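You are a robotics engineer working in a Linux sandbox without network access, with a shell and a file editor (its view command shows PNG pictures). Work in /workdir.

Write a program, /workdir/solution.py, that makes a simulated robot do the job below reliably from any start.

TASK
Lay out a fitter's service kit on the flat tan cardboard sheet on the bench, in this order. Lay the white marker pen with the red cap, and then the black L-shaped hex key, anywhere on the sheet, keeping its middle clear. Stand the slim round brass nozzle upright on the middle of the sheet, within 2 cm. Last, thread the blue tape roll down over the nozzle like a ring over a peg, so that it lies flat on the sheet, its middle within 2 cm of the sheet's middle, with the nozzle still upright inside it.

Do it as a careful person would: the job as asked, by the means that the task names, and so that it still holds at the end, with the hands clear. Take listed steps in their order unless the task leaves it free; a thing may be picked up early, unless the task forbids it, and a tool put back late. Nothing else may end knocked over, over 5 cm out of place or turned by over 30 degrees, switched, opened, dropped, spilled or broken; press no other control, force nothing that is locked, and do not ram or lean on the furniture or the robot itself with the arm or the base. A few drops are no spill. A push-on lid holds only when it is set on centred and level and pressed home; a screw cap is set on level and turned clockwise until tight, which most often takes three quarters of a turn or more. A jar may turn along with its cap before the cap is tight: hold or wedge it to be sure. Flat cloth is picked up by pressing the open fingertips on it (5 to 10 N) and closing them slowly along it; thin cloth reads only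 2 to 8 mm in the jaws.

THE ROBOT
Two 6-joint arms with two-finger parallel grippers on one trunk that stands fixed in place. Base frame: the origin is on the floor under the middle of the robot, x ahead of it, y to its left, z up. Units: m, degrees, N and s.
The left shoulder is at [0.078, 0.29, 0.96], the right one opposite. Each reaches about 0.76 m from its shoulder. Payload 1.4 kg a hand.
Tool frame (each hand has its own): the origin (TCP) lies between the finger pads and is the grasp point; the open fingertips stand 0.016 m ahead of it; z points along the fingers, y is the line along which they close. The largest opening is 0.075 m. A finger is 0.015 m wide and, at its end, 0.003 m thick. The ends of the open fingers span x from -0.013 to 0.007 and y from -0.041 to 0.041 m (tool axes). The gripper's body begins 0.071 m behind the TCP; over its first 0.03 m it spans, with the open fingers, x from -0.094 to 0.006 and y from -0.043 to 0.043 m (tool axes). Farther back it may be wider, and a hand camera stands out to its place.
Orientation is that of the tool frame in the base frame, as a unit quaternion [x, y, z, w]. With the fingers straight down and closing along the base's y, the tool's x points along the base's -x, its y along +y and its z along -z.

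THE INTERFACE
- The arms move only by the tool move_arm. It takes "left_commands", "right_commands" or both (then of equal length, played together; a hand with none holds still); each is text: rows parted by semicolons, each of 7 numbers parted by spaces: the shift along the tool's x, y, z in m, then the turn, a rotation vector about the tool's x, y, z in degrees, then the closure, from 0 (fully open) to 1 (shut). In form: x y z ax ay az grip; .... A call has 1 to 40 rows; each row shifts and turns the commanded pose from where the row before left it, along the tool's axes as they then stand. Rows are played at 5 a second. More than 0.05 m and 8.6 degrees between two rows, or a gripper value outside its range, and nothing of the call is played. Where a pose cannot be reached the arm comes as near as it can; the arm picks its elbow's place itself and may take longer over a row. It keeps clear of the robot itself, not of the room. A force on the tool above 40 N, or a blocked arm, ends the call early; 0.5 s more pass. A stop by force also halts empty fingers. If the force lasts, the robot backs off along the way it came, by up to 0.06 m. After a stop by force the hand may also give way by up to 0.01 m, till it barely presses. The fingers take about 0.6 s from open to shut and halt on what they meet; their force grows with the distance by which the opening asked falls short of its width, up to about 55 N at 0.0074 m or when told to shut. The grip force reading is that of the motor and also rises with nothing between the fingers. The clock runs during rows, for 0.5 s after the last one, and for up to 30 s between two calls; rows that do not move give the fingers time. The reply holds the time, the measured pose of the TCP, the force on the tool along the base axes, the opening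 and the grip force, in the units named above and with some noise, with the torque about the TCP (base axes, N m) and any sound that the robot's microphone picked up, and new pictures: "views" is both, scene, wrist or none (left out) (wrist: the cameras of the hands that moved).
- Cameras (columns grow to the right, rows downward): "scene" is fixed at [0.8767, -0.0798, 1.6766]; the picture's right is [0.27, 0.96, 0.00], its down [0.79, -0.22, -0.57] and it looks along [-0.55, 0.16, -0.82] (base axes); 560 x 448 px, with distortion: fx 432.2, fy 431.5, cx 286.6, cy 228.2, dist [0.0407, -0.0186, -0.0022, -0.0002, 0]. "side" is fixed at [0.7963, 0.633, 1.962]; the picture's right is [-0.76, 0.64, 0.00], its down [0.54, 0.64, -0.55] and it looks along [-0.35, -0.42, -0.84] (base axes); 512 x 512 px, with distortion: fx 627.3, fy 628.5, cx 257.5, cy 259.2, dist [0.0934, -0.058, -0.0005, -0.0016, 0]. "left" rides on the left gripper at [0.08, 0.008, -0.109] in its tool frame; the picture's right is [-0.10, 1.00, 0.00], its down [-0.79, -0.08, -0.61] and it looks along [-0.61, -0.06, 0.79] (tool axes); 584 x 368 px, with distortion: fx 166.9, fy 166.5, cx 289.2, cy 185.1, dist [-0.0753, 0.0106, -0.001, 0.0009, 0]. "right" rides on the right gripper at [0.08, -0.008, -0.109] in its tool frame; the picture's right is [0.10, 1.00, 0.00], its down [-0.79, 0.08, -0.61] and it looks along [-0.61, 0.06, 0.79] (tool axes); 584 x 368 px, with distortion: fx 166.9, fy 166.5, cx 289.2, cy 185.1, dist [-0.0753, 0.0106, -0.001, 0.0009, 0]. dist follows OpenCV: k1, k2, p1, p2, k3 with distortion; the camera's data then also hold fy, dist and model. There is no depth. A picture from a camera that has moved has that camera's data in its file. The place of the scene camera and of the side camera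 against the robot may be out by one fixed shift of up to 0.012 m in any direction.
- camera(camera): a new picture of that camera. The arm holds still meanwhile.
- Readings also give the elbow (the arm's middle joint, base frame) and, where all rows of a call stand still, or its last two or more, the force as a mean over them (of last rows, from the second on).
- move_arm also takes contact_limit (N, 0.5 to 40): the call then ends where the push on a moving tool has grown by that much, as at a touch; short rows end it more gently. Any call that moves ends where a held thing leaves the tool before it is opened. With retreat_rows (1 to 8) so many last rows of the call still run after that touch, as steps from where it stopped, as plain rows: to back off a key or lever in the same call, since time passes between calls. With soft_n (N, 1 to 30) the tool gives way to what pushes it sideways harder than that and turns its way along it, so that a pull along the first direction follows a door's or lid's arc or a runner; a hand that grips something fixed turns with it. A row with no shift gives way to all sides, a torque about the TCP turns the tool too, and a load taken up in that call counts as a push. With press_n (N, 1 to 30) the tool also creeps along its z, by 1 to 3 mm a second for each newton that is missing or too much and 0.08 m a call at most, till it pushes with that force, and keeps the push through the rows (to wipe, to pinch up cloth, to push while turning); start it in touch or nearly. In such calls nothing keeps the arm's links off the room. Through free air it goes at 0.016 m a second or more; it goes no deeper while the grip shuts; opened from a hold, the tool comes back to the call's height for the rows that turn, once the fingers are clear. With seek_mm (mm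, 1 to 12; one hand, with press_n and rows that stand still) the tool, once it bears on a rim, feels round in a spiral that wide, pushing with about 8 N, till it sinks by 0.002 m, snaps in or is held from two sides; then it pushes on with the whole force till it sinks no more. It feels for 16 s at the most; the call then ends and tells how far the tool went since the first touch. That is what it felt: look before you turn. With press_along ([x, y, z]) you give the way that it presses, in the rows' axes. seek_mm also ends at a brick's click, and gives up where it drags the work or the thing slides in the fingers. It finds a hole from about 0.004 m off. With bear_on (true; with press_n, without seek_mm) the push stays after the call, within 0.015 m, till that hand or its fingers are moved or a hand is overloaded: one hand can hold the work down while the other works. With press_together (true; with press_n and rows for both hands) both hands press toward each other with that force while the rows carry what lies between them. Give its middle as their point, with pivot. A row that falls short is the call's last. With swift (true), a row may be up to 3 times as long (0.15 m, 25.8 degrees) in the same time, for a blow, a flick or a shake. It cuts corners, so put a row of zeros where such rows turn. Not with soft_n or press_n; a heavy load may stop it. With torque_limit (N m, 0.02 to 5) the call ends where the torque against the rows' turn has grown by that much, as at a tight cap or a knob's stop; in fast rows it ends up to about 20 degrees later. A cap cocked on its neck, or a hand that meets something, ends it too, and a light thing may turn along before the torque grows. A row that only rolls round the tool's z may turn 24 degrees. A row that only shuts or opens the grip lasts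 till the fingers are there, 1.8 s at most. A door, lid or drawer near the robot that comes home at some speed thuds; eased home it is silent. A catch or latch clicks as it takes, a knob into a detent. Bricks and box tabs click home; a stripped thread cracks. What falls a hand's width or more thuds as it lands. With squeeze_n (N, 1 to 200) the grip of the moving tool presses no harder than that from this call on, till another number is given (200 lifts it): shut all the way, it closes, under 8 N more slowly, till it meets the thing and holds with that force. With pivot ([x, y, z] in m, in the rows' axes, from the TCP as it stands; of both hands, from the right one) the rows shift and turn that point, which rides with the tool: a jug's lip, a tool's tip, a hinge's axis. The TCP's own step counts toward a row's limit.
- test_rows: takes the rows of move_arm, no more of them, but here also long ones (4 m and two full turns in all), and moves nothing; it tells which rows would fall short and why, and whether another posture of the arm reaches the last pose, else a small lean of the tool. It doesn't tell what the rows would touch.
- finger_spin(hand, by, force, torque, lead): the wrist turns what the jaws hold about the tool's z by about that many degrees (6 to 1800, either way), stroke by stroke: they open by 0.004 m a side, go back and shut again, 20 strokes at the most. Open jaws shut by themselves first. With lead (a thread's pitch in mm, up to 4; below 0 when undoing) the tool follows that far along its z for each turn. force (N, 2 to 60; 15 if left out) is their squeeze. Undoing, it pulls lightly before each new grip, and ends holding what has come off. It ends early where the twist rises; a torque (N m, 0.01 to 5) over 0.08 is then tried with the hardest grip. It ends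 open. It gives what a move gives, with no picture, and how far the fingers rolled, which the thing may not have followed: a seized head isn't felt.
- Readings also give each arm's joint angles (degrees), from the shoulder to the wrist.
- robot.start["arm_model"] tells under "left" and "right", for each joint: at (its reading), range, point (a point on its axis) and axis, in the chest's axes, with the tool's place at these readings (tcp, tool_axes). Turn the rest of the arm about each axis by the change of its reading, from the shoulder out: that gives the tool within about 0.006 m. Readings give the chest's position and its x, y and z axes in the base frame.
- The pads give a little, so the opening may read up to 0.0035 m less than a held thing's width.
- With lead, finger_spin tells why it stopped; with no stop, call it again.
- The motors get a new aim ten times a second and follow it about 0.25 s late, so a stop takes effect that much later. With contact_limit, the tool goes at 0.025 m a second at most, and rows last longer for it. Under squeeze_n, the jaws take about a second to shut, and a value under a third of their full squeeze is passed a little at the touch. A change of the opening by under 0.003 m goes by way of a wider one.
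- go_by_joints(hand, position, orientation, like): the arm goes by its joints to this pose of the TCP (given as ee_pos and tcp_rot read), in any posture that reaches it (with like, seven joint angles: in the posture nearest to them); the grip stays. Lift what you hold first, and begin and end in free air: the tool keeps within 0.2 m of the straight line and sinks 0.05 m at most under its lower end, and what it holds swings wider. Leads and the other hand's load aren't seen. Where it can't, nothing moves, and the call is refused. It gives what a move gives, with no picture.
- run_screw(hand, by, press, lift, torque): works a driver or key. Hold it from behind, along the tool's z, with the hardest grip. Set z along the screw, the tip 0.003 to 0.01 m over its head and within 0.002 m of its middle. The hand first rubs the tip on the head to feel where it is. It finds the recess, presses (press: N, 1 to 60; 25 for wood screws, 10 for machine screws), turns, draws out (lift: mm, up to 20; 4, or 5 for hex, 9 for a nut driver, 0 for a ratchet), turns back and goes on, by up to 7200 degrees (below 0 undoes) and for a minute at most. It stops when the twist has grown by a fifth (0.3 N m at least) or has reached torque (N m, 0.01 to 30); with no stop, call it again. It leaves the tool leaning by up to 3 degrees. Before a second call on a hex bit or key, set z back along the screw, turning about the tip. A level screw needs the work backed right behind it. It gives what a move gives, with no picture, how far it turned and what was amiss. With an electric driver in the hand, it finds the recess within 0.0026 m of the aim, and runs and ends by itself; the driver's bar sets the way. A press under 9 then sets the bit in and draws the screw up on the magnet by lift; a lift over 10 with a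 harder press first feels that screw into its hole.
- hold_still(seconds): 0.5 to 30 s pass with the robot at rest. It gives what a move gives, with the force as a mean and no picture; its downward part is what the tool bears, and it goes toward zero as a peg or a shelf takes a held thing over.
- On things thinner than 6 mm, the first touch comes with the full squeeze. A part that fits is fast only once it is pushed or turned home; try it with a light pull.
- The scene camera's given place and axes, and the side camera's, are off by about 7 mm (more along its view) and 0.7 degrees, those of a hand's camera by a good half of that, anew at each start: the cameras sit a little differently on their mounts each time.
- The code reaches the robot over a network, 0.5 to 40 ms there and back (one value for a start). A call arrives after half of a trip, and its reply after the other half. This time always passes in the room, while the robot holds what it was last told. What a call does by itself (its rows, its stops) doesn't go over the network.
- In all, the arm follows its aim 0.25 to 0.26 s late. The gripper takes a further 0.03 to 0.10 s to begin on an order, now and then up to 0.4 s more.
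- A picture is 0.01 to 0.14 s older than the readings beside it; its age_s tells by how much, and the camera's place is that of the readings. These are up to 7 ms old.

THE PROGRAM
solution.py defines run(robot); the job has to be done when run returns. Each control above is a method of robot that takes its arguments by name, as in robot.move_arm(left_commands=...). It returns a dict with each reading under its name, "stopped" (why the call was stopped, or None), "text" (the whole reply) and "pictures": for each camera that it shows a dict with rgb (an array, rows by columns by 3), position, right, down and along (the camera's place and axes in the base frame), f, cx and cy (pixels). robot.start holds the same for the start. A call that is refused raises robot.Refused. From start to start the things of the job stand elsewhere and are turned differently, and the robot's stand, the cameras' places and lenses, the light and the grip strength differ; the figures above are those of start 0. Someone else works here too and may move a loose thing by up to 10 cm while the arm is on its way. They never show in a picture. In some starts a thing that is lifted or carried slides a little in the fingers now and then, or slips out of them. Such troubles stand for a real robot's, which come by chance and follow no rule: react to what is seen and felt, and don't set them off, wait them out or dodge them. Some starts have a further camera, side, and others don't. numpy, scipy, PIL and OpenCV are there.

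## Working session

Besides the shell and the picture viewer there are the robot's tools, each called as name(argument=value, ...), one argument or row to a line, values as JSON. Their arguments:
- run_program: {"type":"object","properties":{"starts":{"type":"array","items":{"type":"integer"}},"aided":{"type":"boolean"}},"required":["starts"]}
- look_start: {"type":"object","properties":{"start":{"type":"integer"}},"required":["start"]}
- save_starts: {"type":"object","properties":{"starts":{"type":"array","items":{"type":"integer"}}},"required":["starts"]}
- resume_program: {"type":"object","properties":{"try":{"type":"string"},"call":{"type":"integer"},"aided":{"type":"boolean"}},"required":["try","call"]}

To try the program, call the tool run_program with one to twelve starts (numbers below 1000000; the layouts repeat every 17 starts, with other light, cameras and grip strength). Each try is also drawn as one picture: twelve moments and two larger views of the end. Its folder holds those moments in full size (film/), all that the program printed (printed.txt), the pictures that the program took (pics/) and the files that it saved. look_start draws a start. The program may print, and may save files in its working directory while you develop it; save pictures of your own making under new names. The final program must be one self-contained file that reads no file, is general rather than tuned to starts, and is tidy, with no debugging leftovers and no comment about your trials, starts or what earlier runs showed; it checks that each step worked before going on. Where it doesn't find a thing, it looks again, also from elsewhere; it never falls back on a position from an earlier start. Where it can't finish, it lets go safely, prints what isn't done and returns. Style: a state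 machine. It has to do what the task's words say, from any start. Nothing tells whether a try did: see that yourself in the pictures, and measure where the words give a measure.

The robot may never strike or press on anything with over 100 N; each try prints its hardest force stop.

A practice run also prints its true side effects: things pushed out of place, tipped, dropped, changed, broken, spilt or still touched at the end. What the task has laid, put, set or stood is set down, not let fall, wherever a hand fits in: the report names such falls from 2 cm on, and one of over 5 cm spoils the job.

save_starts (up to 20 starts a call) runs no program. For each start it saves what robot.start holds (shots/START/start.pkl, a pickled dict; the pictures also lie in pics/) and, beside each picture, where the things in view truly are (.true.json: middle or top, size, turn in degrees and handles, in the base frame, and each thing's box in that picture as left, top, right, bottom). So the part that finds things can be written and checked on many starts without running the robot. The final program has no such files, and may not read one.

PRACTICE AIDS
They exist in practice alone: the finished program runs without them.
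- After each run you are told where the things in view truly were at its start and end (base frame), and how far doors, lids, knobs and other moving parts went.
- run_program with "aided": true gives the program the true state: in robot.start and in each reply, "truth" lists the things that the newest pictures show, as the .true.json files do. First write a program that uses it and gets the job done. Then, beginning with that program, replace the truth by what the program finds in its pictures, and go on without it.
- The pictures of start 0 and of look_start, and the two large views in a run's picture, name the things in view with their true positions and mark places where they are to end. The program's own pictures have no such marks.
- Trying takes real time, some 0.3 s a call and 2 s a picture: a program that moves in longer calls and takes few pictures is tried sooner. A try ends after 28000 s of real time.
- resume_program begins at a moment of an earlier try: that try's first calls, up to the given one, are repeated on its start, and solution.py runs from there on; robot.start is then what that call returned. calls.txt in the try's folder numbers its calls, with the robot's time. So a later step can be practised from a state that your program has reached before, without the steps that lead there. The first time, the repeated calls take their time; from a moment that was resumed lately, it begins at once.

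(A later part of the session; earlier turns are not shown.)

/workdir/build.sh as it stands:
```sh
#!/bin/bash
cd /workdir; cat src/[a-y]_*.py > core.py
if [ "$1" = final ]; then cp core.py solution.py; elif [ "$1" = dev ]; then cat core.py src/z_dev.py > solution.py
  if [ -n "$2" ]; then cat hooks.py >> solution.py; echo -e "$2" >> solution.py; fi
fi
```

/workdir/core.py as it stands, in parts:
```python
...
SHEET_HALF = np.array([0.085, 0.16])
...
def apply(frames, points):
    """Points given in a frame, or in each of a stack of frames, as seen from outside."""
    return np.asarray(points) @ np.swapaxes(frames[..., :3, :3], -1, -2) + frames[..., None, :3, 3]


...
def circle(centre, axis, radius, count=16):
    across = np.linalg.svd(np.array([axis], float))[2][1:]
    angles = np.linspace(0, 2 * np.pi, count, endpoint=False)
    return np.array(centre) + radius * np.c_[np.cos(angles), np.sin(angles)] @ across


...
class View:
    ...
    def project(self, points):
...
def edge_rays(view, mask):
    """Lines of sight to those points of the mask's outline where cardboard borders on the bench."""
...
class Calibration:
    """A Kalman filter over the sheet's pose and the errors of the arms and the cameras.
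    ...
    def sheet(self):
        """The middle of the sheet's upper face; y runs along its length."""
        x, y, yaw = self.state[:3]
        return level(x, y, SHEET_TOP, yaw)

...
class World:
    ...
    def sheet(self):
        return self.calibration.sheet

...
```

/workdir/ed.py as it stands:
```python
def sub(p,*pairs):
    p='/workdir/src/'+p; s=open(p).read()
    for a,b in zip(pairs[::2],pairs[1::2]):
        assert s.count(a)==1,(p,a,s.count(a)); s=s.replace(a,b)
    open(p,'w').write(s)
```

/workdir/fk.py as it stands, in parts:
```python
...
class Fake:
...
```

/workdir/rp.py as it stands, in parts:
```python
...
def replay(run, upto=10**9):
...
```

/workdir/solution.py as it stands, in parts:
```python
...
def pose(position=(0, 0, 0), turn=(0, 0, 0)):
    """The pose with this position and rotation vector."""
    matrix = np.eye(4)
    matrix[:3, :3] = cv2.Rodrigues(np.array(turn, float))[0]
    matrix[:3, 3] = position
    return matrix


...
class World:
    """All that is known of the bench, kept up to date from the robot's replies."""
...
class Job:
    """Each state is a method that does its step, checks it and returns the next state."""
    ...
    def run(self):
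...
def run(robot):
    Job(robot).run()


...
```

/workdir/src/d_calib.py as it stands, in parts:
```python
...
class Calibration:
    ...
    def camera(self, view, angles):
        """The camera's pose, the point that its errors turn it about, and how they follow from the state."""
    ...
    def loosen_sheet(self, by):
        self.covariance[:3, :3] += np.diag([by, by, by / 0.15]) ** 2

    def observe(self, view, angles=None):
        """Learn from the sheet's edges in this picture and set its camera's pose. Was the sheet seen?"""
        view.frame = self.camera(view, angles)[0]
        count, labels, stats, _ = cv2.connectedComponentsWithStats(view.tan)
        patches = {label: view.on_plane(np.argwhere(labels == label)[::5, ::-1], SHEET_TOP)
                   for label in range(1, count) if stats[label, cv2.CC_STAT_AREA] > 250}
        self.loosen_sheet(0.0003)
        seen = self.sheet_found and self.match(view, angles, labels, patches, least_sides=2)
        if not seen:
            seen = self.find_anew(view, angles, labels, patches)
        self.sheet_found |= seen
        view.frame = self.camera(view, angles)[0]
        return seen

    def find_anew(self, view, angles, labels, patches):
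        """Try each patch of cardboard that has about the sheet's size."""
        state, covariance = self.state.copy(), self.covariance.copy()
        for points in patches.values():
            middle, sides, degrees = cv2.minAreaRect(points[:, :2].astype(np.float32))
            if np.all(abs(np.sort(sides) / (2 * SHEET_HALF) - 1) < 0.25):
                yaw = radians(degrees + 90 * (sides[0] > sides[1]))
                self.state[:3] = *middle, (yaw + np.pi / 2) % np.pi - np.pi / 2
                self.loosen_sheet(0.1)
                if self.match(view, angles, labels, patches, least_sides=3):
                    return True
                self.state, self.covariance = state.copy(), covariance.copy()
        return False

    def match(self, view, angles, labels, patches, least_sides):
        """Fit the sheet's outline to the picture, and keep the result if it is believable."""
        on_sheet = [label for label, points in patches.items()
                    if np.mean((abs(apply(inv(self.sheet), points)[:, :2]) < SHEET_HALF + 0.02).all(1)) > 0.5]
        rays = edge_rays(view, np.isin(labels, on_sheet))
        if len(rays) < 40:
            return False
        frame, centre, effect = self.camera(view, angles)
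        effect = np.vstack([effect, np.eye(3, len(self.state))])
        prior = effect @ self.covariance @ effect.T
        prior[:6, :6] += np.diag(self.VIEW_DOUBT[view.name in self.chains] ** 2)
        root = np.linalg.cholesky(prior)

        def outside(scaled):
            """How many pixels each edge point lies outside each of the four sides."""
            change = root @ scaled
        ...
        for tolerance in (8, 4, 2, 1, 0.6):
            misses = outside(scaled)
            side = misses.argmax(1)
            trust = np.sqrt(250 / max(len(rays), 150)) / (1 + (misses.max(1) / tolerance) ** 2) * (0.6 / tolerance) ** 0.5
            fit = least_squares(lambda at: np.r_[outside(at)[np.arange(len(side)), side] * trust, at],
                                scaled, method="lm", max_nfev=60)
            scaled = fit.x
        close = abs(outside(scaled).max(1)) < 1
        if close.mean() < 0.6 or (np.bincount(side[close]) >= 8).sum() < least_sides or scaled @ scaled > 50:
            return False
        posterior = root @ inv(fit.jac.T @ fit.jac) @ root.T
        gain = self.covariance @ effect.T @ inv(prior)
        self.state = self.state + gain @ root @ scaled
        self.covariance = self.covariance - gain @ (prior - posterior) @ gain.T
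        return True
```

run_program(
  starts=[1001,2502,7777,12345,40404,99999,123456,250001,500000,654321,876543,999998],
  aided=true,
)

```text
start 1001: the program ran to its end; ended at 182 s after 158 calls; force stops 0; side effects: none; picture: runs/020_start1001/film.png
truly, at the start (base frame, m): marker pen middle [0.543, 0.307, 0.769], turned 80.0 degrees; corrugated layer pad middle [0.496, -0.105, 0.761], turned 3.0 degrees; hex key middle [0.472, -0.354, 0.762], turned -156.0 degrees; brass nozzle middle [0.581, -0.425, 0.785], turned -136.0 degrees; masking tape middle [0.489, 0.136, 0.772], turned 86.0 degrees; bench carton front flap middle [0.604, -0.525, 0.84], turned to 258.0 degrees (shut 0.0, open 240.0); brass fitting middle [0.66, 0.435, 0.807], turned 90.0 degrees; brass fitting middle [0.659, 0.398, 0.807], turned 161.0 degrees; brass fitting middle [0.659, 0.361, 0.807], turned 40.0 degrees; brass fitting middle [0.66, 0.325, 0.807], turned 164.0 degrees; brass fitting middle [0.659, 0.288, 0.807], turned 160.0 degrees; brass fitting middle [0.659, 0.036, 0.807], turned -139.0 degrees; brass fitting middle [0.696, 0.436, 0.807], turned -33.0 degrees; brass fitting middle [0.696, 0.398, 0.807], turned 156.0 degrees; brass fitting middle [0.66, 0.251, 0.807], turned 157.0 degrees; brass fitting middle [0.696, 0.361, 0.807], turned 42.0 degrees
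truly, at the end (base frame, m): marker pen middle [0.491, 0.006, 0.771], turned 17.0 degrees; corrugated layer pad middle [0.496, -0.105, 0.761], turned 3.0 degrees; hex key middle [0.507, -0.226, 0.765], turned -178.0 degrees; brass nozzle middle [0.501, -0.107, 0.788], turned -134.0 degrees; masking tape middle [0.497, -0.105, 0.775], turned 98.0 degrees; bench carton front flap middle [0.604, -0.525, 0.84], turned to 258.0 degrees (shut 0.0, open 240.0); brass fitting middle [0.66, 0.435, 0.807], turned 90.0 degrees; brass fitting middle [0.659, 0.398, 0.807], turned 161.0 degrees; brass fitting middle [0.659, 0.361, 0.807], turned 40.0 degrees; brass fitting middle [0.66, 0.325, 0.807], turned 164.0 degrees; brass fitting middle [0.659, 0.288, 0.807], turned 160.0 degrees
truly, parts that move: bench carton front flap turns from 0 (shut) to 240 (open) degrees: 258 at the start, 258 to 258 on the way, 258 at the end; bench carton left flap turns from 0 (shut) to 240 (open) degrees: 255 at the start, 255 to 255 on the way, 255 at the end; bench carton right flap turns from 0 (shut) to 240 (open) degrees: 255 at the start, 255 to 255 on the way, 255 at the end
The kit is laid out.

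start 2502: the program ran to its end; ended at 181 s after 157 calls; force stops 0; side effects: none; picture: runs/020_start2502/film.png
truly, at the start (base frame, m): marker pen middle [0.506, 0.283, 0.769], turned 1.0 degrees; corrugated layer pad middle [0.442, -0.105, 0.761], turned 169.0 degrees; hex key middle [0.439, -0.483, 0.762], turned -151.0 degrees; brass nozzle middle [0.378, -0.303, 0.785], turned 90.0 degrees; masking tape middle [0.485, 0.158, 0.772], turned -87.0 degrees; bench carton front flap middle [0.604, -0.525, 0.84], turned to 258.0 degrees (shut 0.0, open 240.0); brass fitting middle [0.66, 0.072, 0.807], turned -26.0 degrees; brass fitting middle [0.659, 0.036, 0.807], turned -139.0 degrees
truly, at the end (base frame, m): marker pen middle [0.461, 0.005, 0.772], turned 4.0 degrees; corrugated layer pad middle [0.442, -0.105, 0.761], turned 169.0 degrees; hex key middle [0.426, -0.226, 0.765], turned 169.0 degrees; brass nozzle middle [0.441, -0.106, 0.788], turned 94.0 degrees; masking tape middle [0.437, -0.098, 0.775], turned -91.0 degrees; bench carton front flap middle [0.604, -0.525, 0.84], turned to 258.0 degrees (shut 0.0, open 240.0); brass fitting middle [0.66, 0.435, 0.807], turned 90.0 degrees; brass fitting middle [0.659, 0.398, 0.807], turned 161.0 degrees; brass fitting middle [0.659, 0.361, 0.807], turned 40.0 degrees; brass fitting middle [0.66, 0.325, 0.807], turned 164.0 degrees; brass fitting middle [0.659, 0.288, 0.807], turned 160.0 degrees
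truly, parts that move: bench carton front flap turns from 0 (shut) to 240 (open) degrees: 258 at the start, 258 to 258 on the way, 258 at the end; bench carton left flap turns from 0 (shut) to 240 (open) degrees: 255 at the start, 255 to 255 on the way, 255 at the end; bench carton right flap turns from 0 (shut) to 240 (open) degrees: 255 at the start, 255 to 255 on the way, 255 at the end
The kit is laid out.

start 7777: the program ran to its end; ended at 180 s after 156 calls; force stops 0; side effects: none; picture: runs/020_start7777/film.png
truly, at the start (base frame, m): marker pen middle [0.362, 0.406, 0.769], turned -51.0 degrees; corrugated layer pad middle [0.42, 0.0, 0.761], turned 0.0 degrees; hex key middle [0.374, -0.312, 0.762], turned -124.0 degrees; brass nozzle middle [0.336, -0.193, 0.785], turned -125.0 degrees; masking tape middle [0.418, 0.242, 0.772], turned 88.0 degrees; brass fitting middle [0.61, 0.172, 0.807], turned -26.0 degrees; brass fitting middle [0.609, 0.136, 0.807], turned -139.0 degrees; brass fitting middle [0.61, 0.278, 0.807], turned 157.0 degrees; brass fitting middle [0.609, 0.314, 0.807], turned -80.0 degrees; brass fitting middle [0.646, 0.173, 0.807], turned -150.0 degrees; brass fitting middle [0.647, 0.136, 0.807], turned 159.0 degrees; brass fitting middle [0.61, 0.351, 0.807], turned 157.0 degrees; brass fitting middle [0.646, 0.277, 0.807], turned 28.0 degrees; bench carton front flap middle [0.554, -0.425, 0.84], turned to 258.0 degrees (shut 0.0, open 240.0); brass fitting middle [0.609, 0.388, 0.807], turned 160.0 degrees; brass fitting middle [0.646, 0.314, 0.807], turned 85.0 degrees
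truly, at the end (base frame, m): marker pen middle [0.416, 0.111, 0.772], turned -15.0 degrees; corrugated layer pad middle [0.42, 0.0, 0.761], turned 0.0 degrees; hex key middle [0.427, -0.123, 0.765], turned 180.0 degrees; brass nozzle middle [0.417, -0.002, 0.788], turned -121.0 degrees; masking tape middle [0.416, 0.004, 0.775], turned 80.0 degrees; bench carton front flap middle [0.554, -0.425, 0.84], turned to 258.0 degrees (shut 0.0, open 240.0); brass fitting middle [0.61, 0.425, 0.807], turned 164.0 degrees; brass fitting middle [0.609, 0.461, 0.807], turned 40.0 degrees; brass fitting middle [0.609, 0.388, 0.807], turned 160.0 degrees; brass fitting middle [0.609, 0.498, 0.807], turned 161.0 degrees; brass fitting middle [0.61, 0.351, 0.807], turned 157.0 degrees; brass fitting middle [0.61, 0.535, 0.807], turned 90.0 degrees; brass fitting middle [0.609, 0.314, 0.807], turned -80.0 degrees; brass fitting middle [0.61, 0.278, 0.807], turned 157.0 degrees; brass fitting middle [0.647, 0.425, 0.807], turned 20.0 degrees; brass fitting middle [0.646, 0.461, 0.807], turned 42.0 degrees
truly, parts that move: bench carton front flap turns from 0 (shut) to 240 (open) degrees: 258 at the start, 258 to 258 on the way, 258 at the end; bench carton left flap turns from 0 (shut) to 240 (open) degrees: 255 at the start, 255 to 255 on the way, 255 at the end; bench carton right flap turns from 0 (shut) to 240 (open) degrees: 255 at the start, 255 to 255 on the way, 255 at the end
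The kit is laid out.

start 12345: the program ran to its end; ended at 187 s after 168 calls; force stops 0; side effects: none; picture: runs/020_start12345/film.png
truly, at the start (base frame, m): marker pen middle [0.506, 0.283, 0.769], turned 1.0 degrees; corrugated layer pad middle [0.442, -0.105, 0.761], turned 169.0 degrees; hex key middle [0.439, -0.483, 0.762], turned -151.0 degrees; brass nozzle middle [0.378, -0.303, 0.785], turned 90.0 degrees; masking tape middle [0.485, 0.158, 0.772], turned -87.0 degrees; brass fitting middle [0.659, 0.398, 0.807], turned 161.0 degrees; brass fitting middle [0.66, 0.435, 0.807], turned 90.0 degrees; brass fitting middle [0.659, 0.361, 0.807], turned 40.0 degrees; brass fitting middle [0.66, 0.325, 0.807], turned 164.0 degrees; brass fitting middle [0.659, 0.288, 0.807], turned 160.0 degrees; brass fitting middle [0.696, 0.398, 0.807], turned 156.0 degrees; brass fitting middle [0.696, 0.436, 0.807], turned -33.0 degrees; brass fitting middle [0.66, 0.251, 0.807], turned 157.0 degrees; brass fitting middle [0.696, 0.361, 0.807], turned 42.0 degrees; brass fitting middle [0.697, 0.324, 0.807], turned 20.0 degrees
truly, at the end (base frame, m): marker pen middle [0.463, 0.004, 0.772], turned 4.0 degrees; corrugated layer pad middle [0.442, -0.105, 0.761], turned 169.0 degrees; hex key middle [0.43, -0.226, 0.765], turned 169.0 degrees; brass nozzle middle [0.44, -0.106, 0.788], turned 92.0 degrees; masking tape middle [0.433, -0.101, 0.775], turned -121.0 degrees; bench carton front flap middle [0.604, -0.525, 0.84], turned to 258.0 degrees (shut 0.0, open 240.0); brass fitting middle [0.66, 0.435, 0.807], turned 90.0 degrees; brass fitting middle [0.659, 0.398, 0.807], turned 161.0 degrees; brass fitting middle [0.659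, 0.361, 0.807], turned 40.0 degrees; brass fitting middle [0.66, 0.325, 0.807], turned 164.0 degrees; brass fitting middle [0.659, 0.288, 0.807], turned 160.0 degrees
truly, parts that move: bench carton front flap turns from 0 (shut) to 240 (open) degrees: 258 at the start, 258 to 258 on the way, 258 at the end; bench carton left flap turns from 0 (shut) to 240 (open) degrees: 255 at the start, 255 to 255 on the way, 255 at the end; bench carton right flap turns from 0 (shut) to 240 (open) degrees: 255 at the start, 255 to 255 on the way, 255 at the end
DESCEND: the marker pen is not between the fingers
The kit is laid out.

start 40404: the program ran to its end; ended at 183 s after 158 calls; force stops 0; side effects: none; picture: runs/020_start40404/film.png
truly, at the start (base frame, m): marker pen middle [0.394, 0.419, 0.769], turned 125.0 degrees; corrugated layer pad middle [0.42, -0.05, 0.761], turned 0.0 degrees; hex key middle [0.378, -0.425, 0.762], turned 1.0 degrees; brass nozzle middle [0.502, -0.375, 0.785], turned 125.0 degrees; masking tape middle [0.334, 0.171, 0.772], turned 92.0 degrees; brass fitting middle [0.609, 0.448, 0.807], turned 161.0 degrees; brass fitting middle [0.609, 0.411, 0.807], turned 40.0 degrees; brass fitting middle [0.61, 0.485, 0.807], turned 90.0 degrees; brass fitting middle [0.61, 0.375, 0.807], turned 164.0 degrees; brass fitting middle [0.609, 0.338, 0.807], turned 160.0 degrees; brass fitting middle [0.61, 0.301, 0.807], turned 157.0 degrees; brass fitting middle [0.646, 0.448, 0.807], turned 156.0 degrees; brass fitting middle [0.646, 0.411, 0.807], turned 42.0 degrees; brass fitting middle [0.646, 0.486, 0.807], turned -33.0 degrees; brass fitting middle [0.609, 0.264, 0.807], turned -80.0 degrees; brass fitting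 middle [0.647, 0.374, 0.807], turned 20.0 degrees
truly, at the end (base frame, m): marker pen middle [0.418, 0.063, 0.772], turned 165.0 degrees; corrugated layer pad middle [0.42, -0.05, 0.761], turned 0.0 degrees; hex key middle [0.431, -0.151, 0.765], turned -1.0 degrees; brass nozzle middle [0.419, -0.05, 0.788], turned 123.0 degrees; masking tape middle [0.418, -0.041, 0.775], turned 117.0 degrees; bench carton front flap middle [0.554, -0.475, 0.84], turned to 258.0 degrees (shut 0.0, open 240.0); brass fitting middle [0.609, 0.448, 0.807], turned 161.0 degrees; brass fitting middle [0.609, 0.411, 0.807], turned 40.0 degrees; brass fitting middle [0.61, 0.485, 0.807], turned 90.0 degrees; brass fitting middle [0.61, 0.375, 0.807], turned 164.0 degrees; brass fitting middle [0.609, 0.338, 0.807], turned 160.0 degrees; brass fitting middle [0.61, 0.301, 0.807], turned 157.0 degrees; brass fitting middle [0.646, 0.448, 0.807], turned 156.0 degrees; brass fitting middle [0.646, 0.411, 0.807], turned 42.0 degrees; brass fitting middle [0.609, 0.264, 0.807], turned -80.0 degrees; brass fitting middle [0.646, 0.486, 0.807], turned -33.0 degrees
truly, parts that move: bench carton front flap turns from 0 (shut) to 240 (open) degrees: 258 at the start, 258 to 258 on the way, 258 at the end; bench carton left flap turns from 0 (shut) to 240 (open) degrees: 255 at the start, 255 to 255 on the way, 255 at the end; bench carton right flap turns from 0 (shut) to 240 (open) degrees: 255 at the start, 255 to 255 on the way, 255 at the end
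The kit is laid out.

start 99999: the program ran to its end; ended at 181 s after 160 calls; force stops 0; side effects: none; picture: runs/020_start99999/film.png
truly, at the start (base frame, m): marker pen middle [0.376, 0.429, 0.769], turned -82.0 degrees; corrugated layer pad middle [0.422, -0.039, 0.761], turned 5.0 degrees; hex key middle [0.361, -0.371, 0.762], turned -58.0 degrees; brass nozzle middle [0.353, -0.234, 0.785], turned -61.0 degrees; masking tape middle [0.351, 0.217, 0.772], turned 84.0 degrees; brass fitting middle [0.609, 0.448, 0.807], turned 161.0 degrees; brass fitting middle [0.61, 0.485, 0.807], turned 90.0 degrees; brass fitting middle [0.609, 0.411, 0.807], turned 40.0 degrees; brass fitting middle [0.61, 0.375, 0.807], turned 164.0 degrees; brass fitting middle [0.609, 0.338, 0.807], turned 160.0 degrees; brass fitting middle [0.609, 0.086, 0.807], turned -139.0 degrees; brass fitting middle [0.61, 0.301, 0.807], turned 157.0 degrees; brass fitting middle [0.646, 0.448, 0.807], turned 156.0 degrees; brass fitting middle [0.646, 0.486, 0.807], turned -33.0 degrees; brass fitting middle [0.646, 0.411, 0.807], turned 42.0 degrees; brass fitting middle [0.647, 0.374, 0.807], turned 20.0 degrees
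truly, at the end (base frame, m): marker pen middle [0.409, 0.073, 0.772], turned -160.0 degrees; corrugated layer pad middle [0.422, -0.039, 0.761], turned 5.0 degrees; hex key middle [0.424, -0.137, 0.765], turned -25.0 degrees; brass nozzle middle [0.421, -0.042, 0.788], turned -59.0 degrees; masking tape middle [0.416, -0.037, 0.775], turned 65.0 degrees; bench carton front flap middle [0.554, -0.475, 0.84], turned to 258.0 degrees (shut 0.0, open 240.0); brass fitting middle [0.609, 0.448, 0.807], turned 161.0 degrees; brass fitting middle [0.609, 0.411, 0.807], turned 40.0 degrees; brass fitting middle [0.61, 0.485, 0.807], turned 90.0 degrees; brass fitting middle [0.61, 0.375, 0.807], turned 164.0 degrees; brass fitting middle [0.609, 0.338, 0.807], turned 160.0 degrees; brass fitting middle [0.61, 0.301, 0.807], turned 157.0 degrees; brass fitting middle [0.646, 0.448, 0.807], turned 156.0 degrees; brass fitting middle [0.646, 0.411, 0.807], turned 42.0 degrees; brass fitting middle [0.609, 0.264, 0.807], turned -80.0 degrees; brass fitting middle [0.646, 0.486, 0.807], turned -33.0 degrees
truly, parts that move: bench carton front flap turns from 0 (shut) to 240 (open) degrees: 258 at the start, 258 to 258 on the way, 258 at the end; bench carton left flap turns from 0 (shut) to 240 (open) degrees: 255 at the start, 255 to 255 on the way, 255 at the end; bench carton right flap turns from 0 (shut) to 240 (open) degrees: 255 at the start, 255 to 255 on the way, 255 at the end
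The kit is laid out.

start 123456: the program ran to its end; ended at 193 s after 170 calls; force stops 0; side effects: none; picture: runs/020_start123456/film.png
truly, at the start (base frame, m): marker pen middle [0.472, 0.461, 0.769], turned 155.0 degrees; corrugated layer pad middle [0.498, 0.005, 0.761], turned -1.0 degrees; hex key middle [0.434, -0.407, 0.762], turned -152.0 degrees; brass nozzle middle [0.455, -0.232, 0.785], turned -44.0 degrees; masking tape middle [0.449, 0.333, 0.772], turned -179.0 degrees
truly, at the end (base frame, m): marker pen middle [0.504, 0.129, 0.771], turned 164.0 degrees; corrugated layer pad middle [0.499, 0.01, 0.761], turned -1.0 degrees; hex key middle [0.508, -0.113, 0.765], turned 179.0 degrees; brass nozzle middle [0.495, 0.005, 0.788], turned -42.0 degrees; masking tape middle [0.498, 0.011, 0.775], turned 176.0 degrees; bench carton front flap middle [0.654, -0.425, 0.84], turned to 258.0 degrees (shut 0.0, open 240.0)
truly, parts that move: bench carton front flap turns from 0 (shut) to 240 (open) degrees: 258 at the start, 258 to 258 on the way, 258 at the end; bench carton left flap turns from 0 (shut) to 240 (open) degrees: 255 at the start, 255 to 255 on the way, 255 at the end; bench carton right flap turns from 0 (shut) to 240 (open) degrees: 255 at the start, 255 to 255 on the way, 255 at the end
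The kit is laid out.

start 250001: the program ran to its end; ended at 195 s after 162 calls; force stops 0; side effects: none; picture: runs/020_start250001/film.png
truly, at the start (base frame, m): marker pen middle [0.51, 0.274, 0.769], turned 159.0 degrees; corrugated layer pad middle [0.52, -0.1, 0.761], turned 0.0 degrees; hex key middle [0.469, -0.332, 0.762], turned -130.0 degrees; brass nozzle middle [0.629, -0.401, 0.785], turned 86.0 degrees; masking tape middle [0.48, 0.148, 0.772], turned -169.0 degrees
truly, at the end (base frame, m): marker pen middle [0.516, 0.014, 0.772], turned 164.0 degrees; corrugated layer pad middle [0.52, -0.1, 0.761], turned 0.0 degrees; hex key middle [0.529, -0.221, 0.765], turned 180.0 degrees; brass nozzle middle [0.522, -0.102, 0.788], turned 88.0 degrees; masking tape middle [0.514, -0.092, 0.775], turned -161.0 degrees; bench carton front flap middle [0.654, -0.525, 0.84], turned to 258.0 degrees (shut 0.0, open 240.0)
truly, parts that move: bench carton front flap turns from 0 (shut) to 240 (open) degrees: 258 at the start, 258 to 258 on the way, 258 at the end; bench carton left flap turns from 0 (shut) to 240 (open) degrees: 255 at the start, 255 to 255 on the way, 255 at the end; bench carton right flap turns from 0 (shut) to 240 (open) degrees: 255 at the start, 255 to 255 on the way, 255 at the end
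The kit is laid out.

start 500000: the program ran to its end; ended at 180 s after 157 calls; force stops 0; side effects: none; picture: runs/020_start500000/film.png
truly, at the start (base frame, m): marker pen middle [0.42, 0.486, 0.769], turned 125.0 degrees; corrugated layer pad middle [0.442, -0.019, 0.761], turned -2.0 degrees; hex key middle [0.385, -0.257, 0.762], turned 49.0 degrees; brass nozzle middle [0.543, -0.279, 0.785], turned 179.0 degrees; masking tape middle [0.392, 0.262, 0.772], turned -101.0 degrees; brass fitting middle [0.659, 0.498, 0.807], turned 161.0 degrees; brass fitting middle [0.659, 0.461, 0.807], turned 40.0 degrees; brass fitting middle [0.66, 0.535, 0.807], turned 90.0 degrees
truly, at the end (base frame, m): marker pen middle [0.443, 0.094, 0.772], turned 164.0 degrees; corrugated layer pad middle [0.442, -0.019, 0.761], turned -2.0 degrees; hex key middle [0.45, -0.134, 0.765], turned 13.0 degrees; brass nozzle middle [0.446, -0.021, 0.788], turned 179.0 degrees; masking tape middle [0.437, -0.017, 0.775], turned -105.0 degrees; bench carton front flap middle [0.604, -0.425, 0.84], turned to 258.0 degrees (shut 0.0, open 240.0); brass fitting middle [0.66, 0.425, 0.807], turned 164.0 degrees; brass fitting middle [0.659, 0.461, 0.807], turned 40.0 degrees; brass fitting middle [0.659, 0.388, 0.807], turned 160.0 degrees; brass fitting middle [0.659, 0.498, 0.807], turned 161.0 degrees; brass fitting middle [0.66, 0.351, 0.807], turned 157.0 degrees; brass fitting middle [0.66, 0.535, 0.807], turned 90.0 degrees; brass fitting middle [0.659, 0.314, 0.807], turned -80.0 degrees; brass fitting middle [0.66, 0.278, 0.807], turned 157.0 degrees
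truly, parts that move: bench carton front flap turns from 0 (shut) to 240 (open) degrees: 258 at the start, 258 to 258 on the way, 258 at the end; bench carton left flap turns from 0 (shut) to 240 (open) degrees: 255 at the start, 255 to 255 on the way, 255 at the end; bench carton right flap turns from 0 (shut) to 240 (open) degrees: 255 at the start, 255 to 255 on the way, 255 at the end
The kit is laid out.

start 654321: the program ran to its end; ended at 176 s after 156 calls; force stops 0; side effects: none; picture: runs/020_start654321/film.png
truly, at the start (base frame, m): marker pen middle [0.362, 0.406, 0.769], turned -51.0 degrees; corrugated layer pad middle [0.42, 0.0, 0.761], turned 0.0 degrees; hex key middle [0.374, -0.312, 0.762], turned -124.0 degrees; brass nozzle middle [0.336, -0.193, 0.785], turned -125.0 degrees; masking tape middle [0.418, 0.242, 0.772], turned 88.0 degrees; brass fitting middle [0.61, 0.172, 0.807], turned -26.0 degrees; brass fitting middle [0.61, 0.278, 0.807], turned 157.0 degrees; brass fitting middle [0.609, 0.136, 0.807], turned -139.0 degrees; brass fitting middle [0.609, 0.314, 0.807], turned -80.0 degrees; brass fitting middle [0.61, 0.351, 0.807], turned 157.0 degrees; brass fitting middle [0.646, 0.173, 0.807], turned -150.0 degrees; brass fitting middle [0.646, 0.277, 0.807], turned 28.0 degrees; brass fitting middle [0.647, 0.136, 0.807], turned 159.0 degrees; brass fitting middle [0.646, 0.314, 0.807], turned 85.0 degrees; brass fitting middle [0.609, 0.388, 0.807], turned 160.0 degrees; brass fitting middle [0.647, 0.351, 0.807], turned 36.0 degrees
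truly, at the end (base frame, m): marker pen middle [0.416, 0.11, 0.772], turned -15.0 degrees; corrugated layer pad middle [0.42, 0.0, 0.761], turned 0.0 degrees; hex key middle [0.428, -0.121, 0.765], turned -180.0 degrees; brass nozzle middle [0.418, -0.002, 0.788], turned -123.0 degrees; masking tape middle [0.412, 0.001, 0.775], turned 87.0 degrees; bench carton front flap middle [0.554, -0.425, 0.84], turned to 258.0 degrees (shut 0.0, open 240.0); brass fitting middle [0.61, 0.425, 0.807], turned 164.0 degrees; brass fitting middle [0.609, 0.461, 0.807], turned 40.0 degrees; brass fitting middle [0.609, 0.388, 0.807], turned 160.0 degrees; brass fitting middle [0.609, 0.498, 0.807], turned 161.0 degrees; brass fitting middle [0.61, 0.351, 0.807], turned 157.0 degrees; brass fitting middle [0.61, 0.535, 0.807], turned 90.0 degrees; brass fitting middle [0.609, 0.314, 0.807], turned -80.0 degrees; brass fitting middle [0.61, 0.278, 0.807], turned 157.0 degrees; brass fitting middle [0.647, 0.424, 0.807], turned 20.0 degrees; brass fitting middle [0.646, 0.461, 0.807], turned 42.0 degrees
truly, parts that move: bench carton front flap turns from 0 (shut) to 240 (open) degrees: 258 at the start, 258 to 258 on the way, 258 at the end; bench carton left flap turns from 0 (shut) to 240 (open) degrees: 255 at the start, 255 to 255 on the way, 255 at the end; bench carton right flap turns from 0 (shut) to 240 (open) degrees: 255 at the start, 255 to 255 on the way, 255 at the end
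The kit is laid out.

start 876543: the program ran to its end; ended at 192 s after 171 calls; force stops 0; side effects: none; picture: runs/020_start876543/film.png
truly, at the start (base frame, m): marker pen middle [0.577, 0.276, 0.769], turned -100.0 degrees; corrugated layer pad middle [0.447, -0.096, 0.761], turned -174.0 degrees; hex key middle [0.433, -0.326, 0.762], turned 135.0 degrees; brass nozzle middle [0.527, -0.403, 0.785], turned -161.0 degrees; masking tape middle [0.451, 0.173, 0.772], turned -78.0 degrees; brass fitting middle [0.66, 0.435, 0.807], turned 90.0 degrees; brass fitting middle [0.659, 0.398, 0.807], turned 161.0 degrees; brass fitting middle [0.659, 0.361, 0.807], turned 40.0 degrees; brass fitting middle [0.66, 0.325, 0.807], turned 164.0 degrees; brass fitting middle [0.659, 0.288, 0.807], turned 160.0 degrees; bench carton front flap middle [0.604, -0.525, 0.84], turned to 258.0 degrees (shut 0.0, open 240.0); brass fitting middle [0.696, 0.436, 0.807], turned -33.0 degrees; brass fitting middle [0.696, 0.398, 0.807], turned 156.0 degrees
truly, at the end (base frame, m): marker pen middle [0.437, 0.011, 0.772], turned -159.0 degrees; corrugated layer pad middle [0.45, -0.099, 0.761], turned -174.0 degrees; hex key middle [0.47, -0.22, 0.765], turned 171.0 degrees; brass nozzle middle [0.45, -0.1, 0.788], turned -158.0 degrees; masking tape middle [0.444, -0.098, 0.775], turned -99.0 degrees; bench carton front flap middle [0.604, -0.525, 0.84], turned to 258.0 degrees (shut 0.0, open 240.0); brass fitting middle [0.66, 0.435, 0.807], turned 90.0 degrees; brass fitting middle [0.659, 0.398, 0.807], turned 161.0 degrees; brass fitting middle [0.659, 0.361, 0.807], turned 40.0 degrees; brass fitting middle [0.66, 0.325, 0.807], turned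 164.0 degrees; brass fitting middle [0.659, 0.288, 0.807], turned 160.0 degrees
truly, parts that move: bench carton front flap turns from 0 (shut) to 240 (open) degrees: 258 at the start, 258 to 258 on the way, 258 at the end; bench carton left flap turns from 0 (shut) to 240 (open) degrees: 255 at the start, 255 to 255 on the way, 255 at the end; bench carton right flap turns from 0 (shut) to 240 (open) degrees: 255 at the start, 255 to 255 on the way, 255 at the end
DESCEND: the marker pen is not between the fingers
The kit is laid out.

start 999998: the program ran to its end; ended at 200 s after 167 calls; force stops 0; side effects: none; picture: runs/020_start999998/film.png
truly, at the start (base frame, m): marker pen middle [0.524, 0.36, 0.769], turned -120.0 degrees; corrugated layer pad middle [0.47, 0.0, 0.761], turned 0.0 degrees; hex key middle [0.378, -0.298, 0.762], turned -113.0 degrees; brass nozzle middle [0.592, -0.317, 0.785], turned 0.0 degrees; masking tape middle [0.403, 0.25, 0.772], turned 173.0 degrees; brass fitting middle [0.659, 0.461, 0.807], turned 40.0 degrees; brass fitting middle [0.659, 0.498, 0.807], turned 161.0 degrees; brass fitting middle [0.66, 0.425, 0.807], turned 164.0 degrees; brass fitting middle [0.66, 0.535, 0.807], turned 90.0 degrees; brass fitting middle [0.659, 0.388, 0.807], turned 160.0 degrees; brass fitting middle [0.66, 0.351, 0.807], turned 157.0 degrees; brass fitting middle [0.659, 0.136, 0.807], turned -139.0 degrees
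truly, at the end (base frame, m): marker pen middle [0.469, 0.112, 0.772], turned -165.0 degrees; corrugated layer pad middle [0.47, 0.0, 0.761], turned 0.0 degrees; hex key middle [0.463, -0.097, 0.765], turned -31.0 degrees; brass nozzle middle [0.471, -0.001, 0.788], turned 3.0 degrees; masking tape middle [0.465, 0.006, 0.775], turned 168.0 degrees; bench carton front flap middle [0.604, -0.425, 0.84], turned to 258.0 degrees (shut 0.0, open 240.0); brass fitting middle [0.66, 0.425, 0.807], turned 164.0 degrees; brass fitting middle [0.659, 0.461, 0.807], turned 40.0 degrees; brass fitting middle [0.659, 0.388, 0.807], turned 160.0 degrees; brass fitting middle [0.659, 0.498, 0.807], turned 161.0 degrees; brass fitting middle [0.66, 0.351, 0.807], turned 157.0 degrees; brass fitting middle [0.66, 0.535, 0.807], turned 90.0 degrees; brass fitting middle [0.659, 0.314, 0.807], turned -80.0 degrees; brass fitting middle [0.66, 0.278, 0.807], turned 157.0 degrees
truly, parts that move: bench carton front flap turns from 0 (shut) to 240 (open) degrees: 258 at the start, 258 to 258 on the way, 258 at the end; bench carton left flap turns from 0 (shut) to 240 (open) degrees: 255 at the start, 255 to 255 on the way, 255 at the end; bench carton right flap turns from 0 (shut) to 240 (open) degrees: 255 at the start, 255 to 255 on the way, 255 at the end
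DESCEND: the hex key is not between the fingers
The kit is laid out.
```

```bash
cd /workdir && cp final_019.py solution.py && export OMP_NUM_THREADS=1 OPENBLAS_NUM_THREADS=1 && cat > t_sheetmove.py <<'EOF'
# displace the believed sheet before a look: is it corrected?
import sys, copy, pickle, fk, core as C, core_020 as O, numpy as np
from multiprocessing import Pool
def one(run):
    res=[]; old=O.World.see; R=fk.Fake(run,10**6); rng=np.random.default_rng(1)
    def see(w,pics):
        st=R.calls[R.i-1][3] if R.i else ''
        before=copy.deepcopy(w.calibration); v=old(w,pics)
        if len(pics)>1 and st.split(':')[0] in ('carry','inspect'):
            for kind,d in (('y',(0,rng.choice([-1,1])*rng.uniform(.012,.03),0)),('Y',(0,rng.choice([-1,1])*rng.uniform(.03,.1),0)),('any',(*rng.uniform(-.07,.07,2),rng.uniform(-.3,.3)))):
                u=C.World.__new__(C.World); u.__dict__.update(w.__dict__); u.places={}; u.calibration=copy.deepcopy(before); u.calibration.__class__=C.Calibration
                s=u.calibration.sheet; u.calibration.state[:3]+=np.r_[(s[:2,:2]@d[:2]),d[2]]
                u.see({k:p for k,p in pics.items() if k!='side' or sys.argv[1]=='side'})
                e=np.linalg.norm((u.sheet-w.sheet)[:2,3]); res.append((st[:9],kind,e>0.006))
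        return v
    O.World.see=see
    import io,contextlib
    with contextlib.redirect_stdout(io.StringIO()): O.Job(R).run()
    O.World.see=old
    return res
if __name__=='__main__':
    with Pool(2) as P: res=sum(P.map(one,sys.argv[2:]),[])
    for st in sorted({r[0] for r in res}): print(st,*['%s %d/%d'%(k,sum(r[2] for r in res if r[:2]==(st,k)),sum(r[:2]==(st,k) for r in res)) for k in ('y','Y','any')],sep='   ')
EOF
./build.sh; R=$(cd runs; ls -d 020_*); timeout 280 python t_sheetmove.py side $R; echo; timeout 280 python t_sheetmove.py no $R
```

```text
carry:bra   y 1/12   Y 0/12   any 0/12
carry:hex   y 4/12   Y 0/12   any 0/12
carry:mar   y 1/12   Y 1/12   any 0/12
carry:tap   y 3/12   Y 0/12   any 0/12
inspect:   y 3/12   Y 0/12   any 0/12

carry:bra   y 3/12   Y 0/12   any 0/12
carry:hex   y 10/12   Y 0/12   any 0/12
carry:mar   y 1/12   Y 1/12   any 0/12
carry:tap   y 5/12   Y 0/12   any 0/12
inspect:   y 7/12   Y 0/12   any 0/12
```

```bash
cd /workdir && export OMP_NUM_THREADS=1 OPENBLAS_NUM_THREADS=1 && cmp solution.py final_019.py && cat > /tmp/e.py <<'EOF'
from ed import sub
sub('d_calib.py',
'''and set its camera's pose. Was the sheet seen?"""''','''and set its camera's pose."""''',
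'''        seen = self.sheet_found and self.match(view, angles, labels, patches, least_sides=2)
        if not seen:
            seen = self.find_anew(view, angles, labels, patches)
        self.sheet_found |= seen
        view.frame = self.camera(view, angles)[0]
        return seen

    def find_anew(self, view, angles, labels, patches):
''','''        share = self.match(view, angles, labels, patches, least_sides=2, least_share=0.6) if self.sheet_found else 0
        if share < 0.93:  # a sheet that was slid lengthwise still matches along its sides
            self.sheet_found |= self.find_anew(view, angles, labels, patches, least_share=max(0.6, share + 0.07))
        view.frame = self.camera(view, angles)[0]

    def find_anew(self, view, angles, labels, patches, least_share):
''',
'''self.match(view, angles, labels, patches, least_sides=3):''','''self.match(view, angles, labels, patches, least_sides=3, least_share=least_share):''',
'''    def match(self, view, angles, labels, patches, least_sides):
        """Fit the sheet's outline to the picture, and keep the result if it is believable."""
''','''    def match(self, view, angles, labels, patches, least_sides, least_share):
        """Fit the sheet's outline to the picture, and keep the result if it is believable.

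        Returns the share of the edge points that lie on the outline, or 0 if it is not kept.
        """
''',
'''        if len(rays) < 40:
            return False
''','''        if len(rays) < 40:
            return 0
''',
'''        if close.mean() < 0.6 or (np.bincount(side[close]) >= 8).sum() < least_sides or scaled @ scaled > 50:
            return False
''','''        if close.mean() < least_share or (np.bincount(side[close]) >= 8).sum() < least_sides or scaled @ scaled > 50:
            return 0
''',
'''@ gain.T
        return True''','''@ gain.T
        return close.mean()''')
EOF
PYTHONPATH=/workdir python /tmp/e.py && ./build.sh && R=$(cd runs; ls -d 020_*) && timeout 270 python t_sheetmove.py side $R; echo; timeout 270 python t_sheetmove.py no $R
```

```text
carry:bra   y 0/12   Y 0/12   any 0/12
carry:hex   y 0/12   Y 0/12   any 0/12
carry:mar   y 0/12   Y 0/12   any 0/12
carry:tap   y 0/12   Y 0/12   any 0/12
inspect:   y 0/12   Y 0/12   any 0/12

carry:bra   y 0/12   Y 0/12   any 0/12
carry:hex   y 0/12   Y 0/12   any 0/12
carry:mar   y 0/12   Y 0/12   any 0/12
carry:tap   y 0/12   Y 0/12   any 0/12
inspect:   y 0/12   Y 0/12   any 0/12
```

```bash
cd /workdir && cat rp.py
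```

```text
# replay the pictures of a run through the perception
import pickle, sys, numpy as np, cv2
from core import *
NM={'marker pen':MARKER,'hex key':KEY,'brass nozzle':NOZZLE,'masking tape':TAPE}
def load(run):
    start,calls=pickle.load(open('runs/%s/log.pkl'%run,'rb'))
    return start,calls
def dec(p): return {n:{**q,'rgb':cv2.imdecode(q['rgb'],1)} for n,q in p.items()}
def replay(run, upto=10**9):
    start,calls=load(run); w=World(start); truth={}
    def tr(o):
        for t in o.get('truth') or []:
            if t['name']!='brass fitting': truth[t['name']]=t
    tr(start)
    yield -1,'start',w.see(start['pictures']),w,truth
    pics={}
    for i,(name,kw,o,state) in enumerate(calls):
        if i>upto: return
        w.readings.update(o)
        if o.get('pictures'):
            pics.update(dec(o['pictures'])); tr(o)
            if i+1==len(calls) or calls[i+1][0]!='camera' or calls[i+1][1]['camera'] in pics:
                yield i,state,w.see(pics),w,truth; pics={}
def true_frame(t):
    th=NM[t['name']]; x,y,z=t['centre']; F=level(x,y,z-0.76,radians(t['yaw']))
    if th is KEY:
        if t['tilt']>90: F=F@pose(turn=(np.pi,0,0))
        F=F@level(0.0115,-0.0105)
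    return F
def overlay(th,v,F,sz=200,half=None):
    px=v.project(apply(F,np.vstack(th.parts))); c=px.mean(0); h=half or max(20,np.ptp(px,axis=0).max()*0.9); s=sz/2/h
    M=np.array([[s,0,sz/2-s*c[0]],[0,s,sz/2-s*c[1]]])
    a=cv2.warpAffine(v.rgb,M,(sz,sz),flags=cv2.INTER_CUBIC).clip(0,255).astype(np.uint8)
    e=np.dstack([getattr(v,th.colour)*255]*3); e[v.hand]=(0,0,120)
    b=cv2.warpAffine(e.astype(np.float32),M,(sz,sz),flags=cv2.INTER_NEAREST).astype(np.uint8)
    for p in th.parts:
        q=v.project(apply(F,p))*s+M[:,2]; cv2.polylines(b,[cv2.convexHull(q.astype(np.int32))],True,(255,0,0),1)
    return np.vstack([a,b])
```

```bash
cd /workdir && export OMP_NUM_THREADS=1 OPENBLAS_NUM_THREADS=1 && cat > t_same.py <<'EOF'
# undisturbed replays: where does the new sheet tracking differ from the old?
import sys, glob, os, time, rp, core as C, core_020 as O, numpy as np
from multiprocessing import Pool
def one(run):
    tr=[]; cpu=[]
    for M in (O,C):
        rp.World=M.World; t0=time.process_time()
        tr.append([(i,st,w.sheet[:2,3].copy(),np.array(t['corrugated layer pad']['centre'][:2]) if 'corrugated layer pad' in t else np.zeros(2)) for i,st,vs,w,t in rp.replay(run)]); cpu.append(time.process_time()-t0)
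    out=[]
    for a,b in zip(*tr):
        if np.linalg.norm(a[2]-b[2])>0.002: out.append('#%d old %s new %s'%(a[0],((a[2]-a[3])*1000).round(),((b[2]-b[3])*1000).round()))
    return run,cpu,out
runs=[os.path.basename(d) for g in sys.argv[1:] for d in sorted(glob.glob('runs/'+g))]
with Pool(2) as P: res=P.map(one,runs)
print(len(res),'runs; cpu',np.mean([r[1] for r in res],0).round(1))
for r,c,o in res:
    if o: print(r,len(o),o[:2],o[-1])
EOF
timeout 570 python t_same.py '020_*' '018_*' '016_*' '013_*' '015_*' '012_*'
```

```text
45 runs; cpu [4.4 4.7]
020_start123456 1 ['#130 old [-1. -3.] new [-0. -1.]'] #130 old [-1. -3.] new [-0. -1.]
013_start52 2 ['#68 old [-1. -1.] new [ -9. -11.]', '#77 old [-1. -2.] new [-5. -7.]'] #77 old [-1. -2.] new [-5. -7.]
013_start53 1 ['#115 old [-1. -1.] new [-1.  1.]'] #115 old [-1. -1.] new [-1.  1.]
013_start59 3 ['#50 old [-2.  5.] new [-2.  0.]', '#160 old [-2.  7.] new [-2.  0.]'] #166 old [-3.  3.] new [-3.  0.]
015_start67 1 ['#64 old [-3.  5.] new [-3.  1.]'] #64 old [-3.  5.] new [-3.  1.]
015_start70 1 ['#55 old [-4. -4.] new [-3. -1.]'] #55 old [-4. -4.] new [-3. -1.]
015_start81 2 ['#245 old [-0.  7.] new [-1.  2.]', '#258 old [-4.  0.] new [-2.  1.]'] #258 old [-4.  0.] new [-2.  1.]
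012_start46 1 ['#228 old [-2.  1.] new [-2.  8.]'] #228 old [-2.  1.] new [-2.  8.]
012_start50 2 ['#206 old [-6.  1.] new [-7. 19.]', '#209 old [-6.  1.] new [-6. 19.]'] #209 old [-6.  1.] new [-6. 19.]
```

```bash
cd /workdir && export OMP_NUM_THREADS=1 OPENBLAS_NUM_THREADS=1 && cat > /tmp/t.py <<'EOF'
import sys; sys.path.insert(0,'/workdir')
import rp, core as C, numpy as np, cv2
log=[]; old=C.Calibration.match; ims=[]
def m(s,view,angles,labels,patches,least_sides,least_share):
    r=old(s,view,angles,labels,patches,least_sides,least_share); log.append((view.name,least_sides,round(float(r),2),(s.state[:3]*(1000,1000,57.3)).round(1).tolist()))
    if least_sides==3 and r:
        im=view.rgb[...,::-1].astype(np.uint8).copy(); view.frame=s.camera(view,angles)[0]
        on=[l for l,p in patches.items() if np.mean((abs(C.apply(C.inv(s.sheet),p)[:,:2])<C.SHEET_HALF+.02).all(1))>.5]
        for p in view.project(C.apply(view.frame,C.edge_rays(view,np.isin(labels,on)))): cv2.circle(im,tuple(int(round(x)) for x in p),1,(0,0,255),-1)
        P=np.vstack([np.linspace(a,b,30) for a,b in zip(s.CORNERS,np.roll(s.CORNERS,1,0))])
        for p in view.project(C.apply(s.sheet,P)): cv2.circle(im,tuple(int(round(x)) for x in p),0,(255,0,0),-1)
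        o=np.zeros((512,584,3),np.uint8); o[:im.shape[0],:im.shape[1]]=im; log.append(o)
    return r
C.Calibration.match=m
for run,k in (('013_start52',68),('012_start46',228),('012_start50',206)):
    for i,st,vs,w,t in rp.replay(run,k):
        if i==k: print(run,st,[l for l in log if isinstance(l,tuple)],t['corrugated layer pad']['centre']); ims+=[l for l in log if not isinstance(l,tuple)][-1:]
        log.clear()
cv2.imwrite('v/b.png',np.hstack(ims))
EOF
python /tmp/t.py
```

```text
013_start52 descend:hex key [('right', 2, 0.81, [419.0, -1.4, -0.0]), ('right', 3, 0.97, [411.3, -11.1, 0.7])] [0.42, 0.0, 0.761]
012_start46 release:brass nozzle [('scene', 2, 1.0, [418.0, -54.0, -0.1]), ('right', 2, 0.91, [417.9, -53.9, -0.2]), ('right', 3, 1.0, [417.9, -47.3, -0.3])] [0.42, -0.055, 0.761]
012_start50 descend:tape roll [('right', 2, 0.86, [515.8, -98.8, -0.1]), ('right', 3, 0.93, [515.1, -81.5, -0.1])] [0.522, -0.1, 0.761]
```

View /workdir/v/b.png

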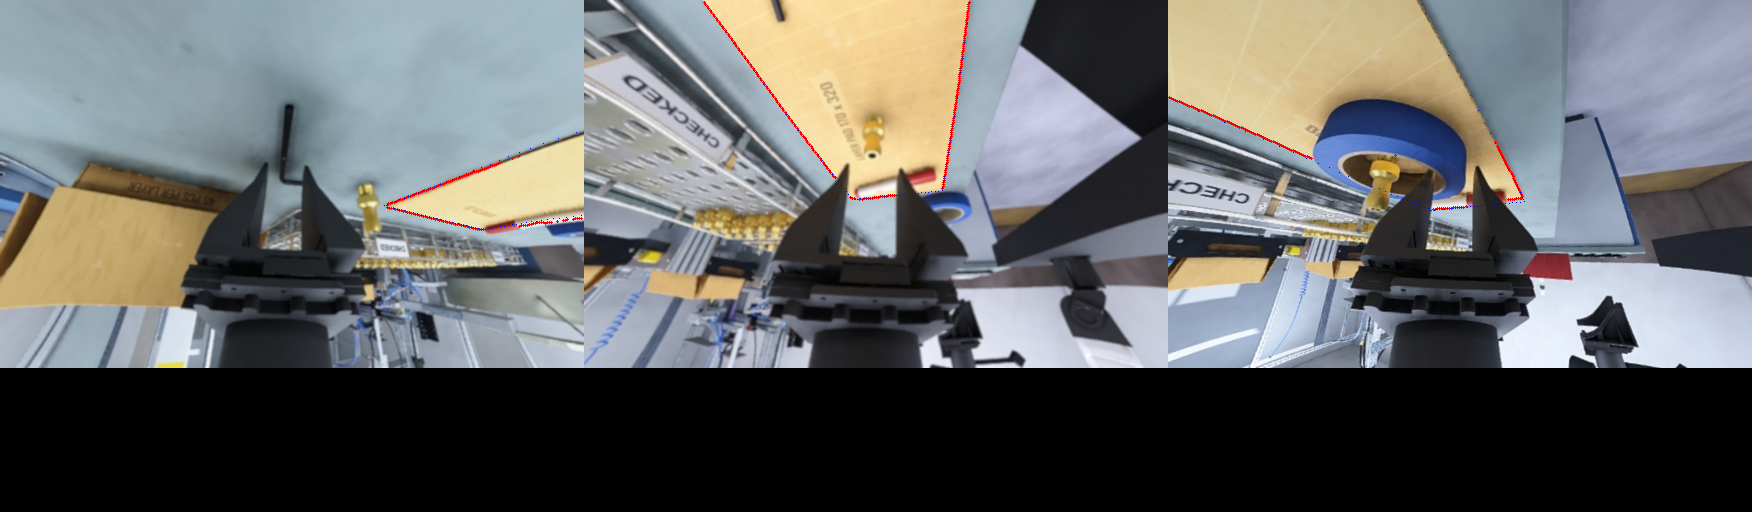

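```bash
cd /workdir && export OMP_NUM_THREADS=1 OPENBLAS_NUM_THREADS=1 && cat > /tmp/e.py <<'EOF'
from ed import sub
sub('d_calib.py',
'''        if share < 0.93:  # a sheet that was slid lengthwise still matches along its sides
''','''        # A sheet that was slid lengthwise still matches along its sides. The fixed cameras see its ends best.
        if share < (0.6 if view.name in self.chains else 0.93):
''',
'''        """Try each patch of cardboard that has about the sheet's size."""
        state, covariance = self.state.copy(), self.covariance.copy()
        for points in patches.values():
            middle, sides, degrees = cv2.minAreaRect(points[:, :2].astype(np.float32))
            if np.all(abs(np.sort(sides) / (2 * SHEET_HALF) - 1) < 0.25):
                yaw = radians(degrees + 90 * (sides[0] > sides[1]))
                self.state[:3] = *middle, (yaw + np.pi / 2) % np.pi - np.pi / 2
                self.loosen_sheet(0.1)
                if self.match(view, angles, labels, patches, least_sides=3, least_share=least_share):
                    return True
                self.state, self.covariance = state.copy(), covariance.copy()
        return False
''','''        """Seek the sheet at each patch of cardboard that has about its size, then near its old place."""
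        state, covariance = self.state.copy(), self.covariance.copy()
        places = []
        for points in patches.values():
            middle, sides, degrees = cv2.minAreaRect(points[:, :2].astype(np.float32))
            if np.all(abs(np.sort(sides) / (2 * SHEET_HALF) - 1) < 0.25):
                yaw = radians(degrees + 90 * (sides[0] > sides[1]))
                places.append((*middle, (yaw + np.pi / 2) % np.pi - np.pi / 2))
        if self.sheet_found and view.name not in self.chains:
            places.append(state[:3])
        for place in places:
            self.state[:3] = place
            self.loosen_sheet(0.1)
            if self.match(view, angles, labels, patches, least_sides=3, least_share=least_share):
                return True
            self.state, self.covariance = state.copy(), covariance.copy()
        return False
''')
EOF
PYTHONPATH=/workdir python /tmp/e.py && ./build.sh && R=$(cd runs; ls -d 020_*) && timeout 270 python t_sheetmove.py side $R; echo; timeout 270 python t_sheetmove.py no $R
```

```text
carry:bra   y 0/12   Y 0/12   any 0/12
carry:hex   y 0/12   Y 0/12   any 0/12
carry:mar   y 0/12   Y 0/12   any 0/12
carry:tap   y 0/12   Y 0/12   any 0/12
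inspect:   y 0/12   Y 0/12   any 0/12

carry:bra   y 0/12   Y 0/12   any 0/12
carry:hex   y 0/12   Y 0/12   any 0/12
carry:mar   y 1/12   Y 0/12   any 0/12
carry:tap   y 0/12   Y 0/12   any 0/12
inspect:   y 0/12   Y 0/12   any 0/12
```

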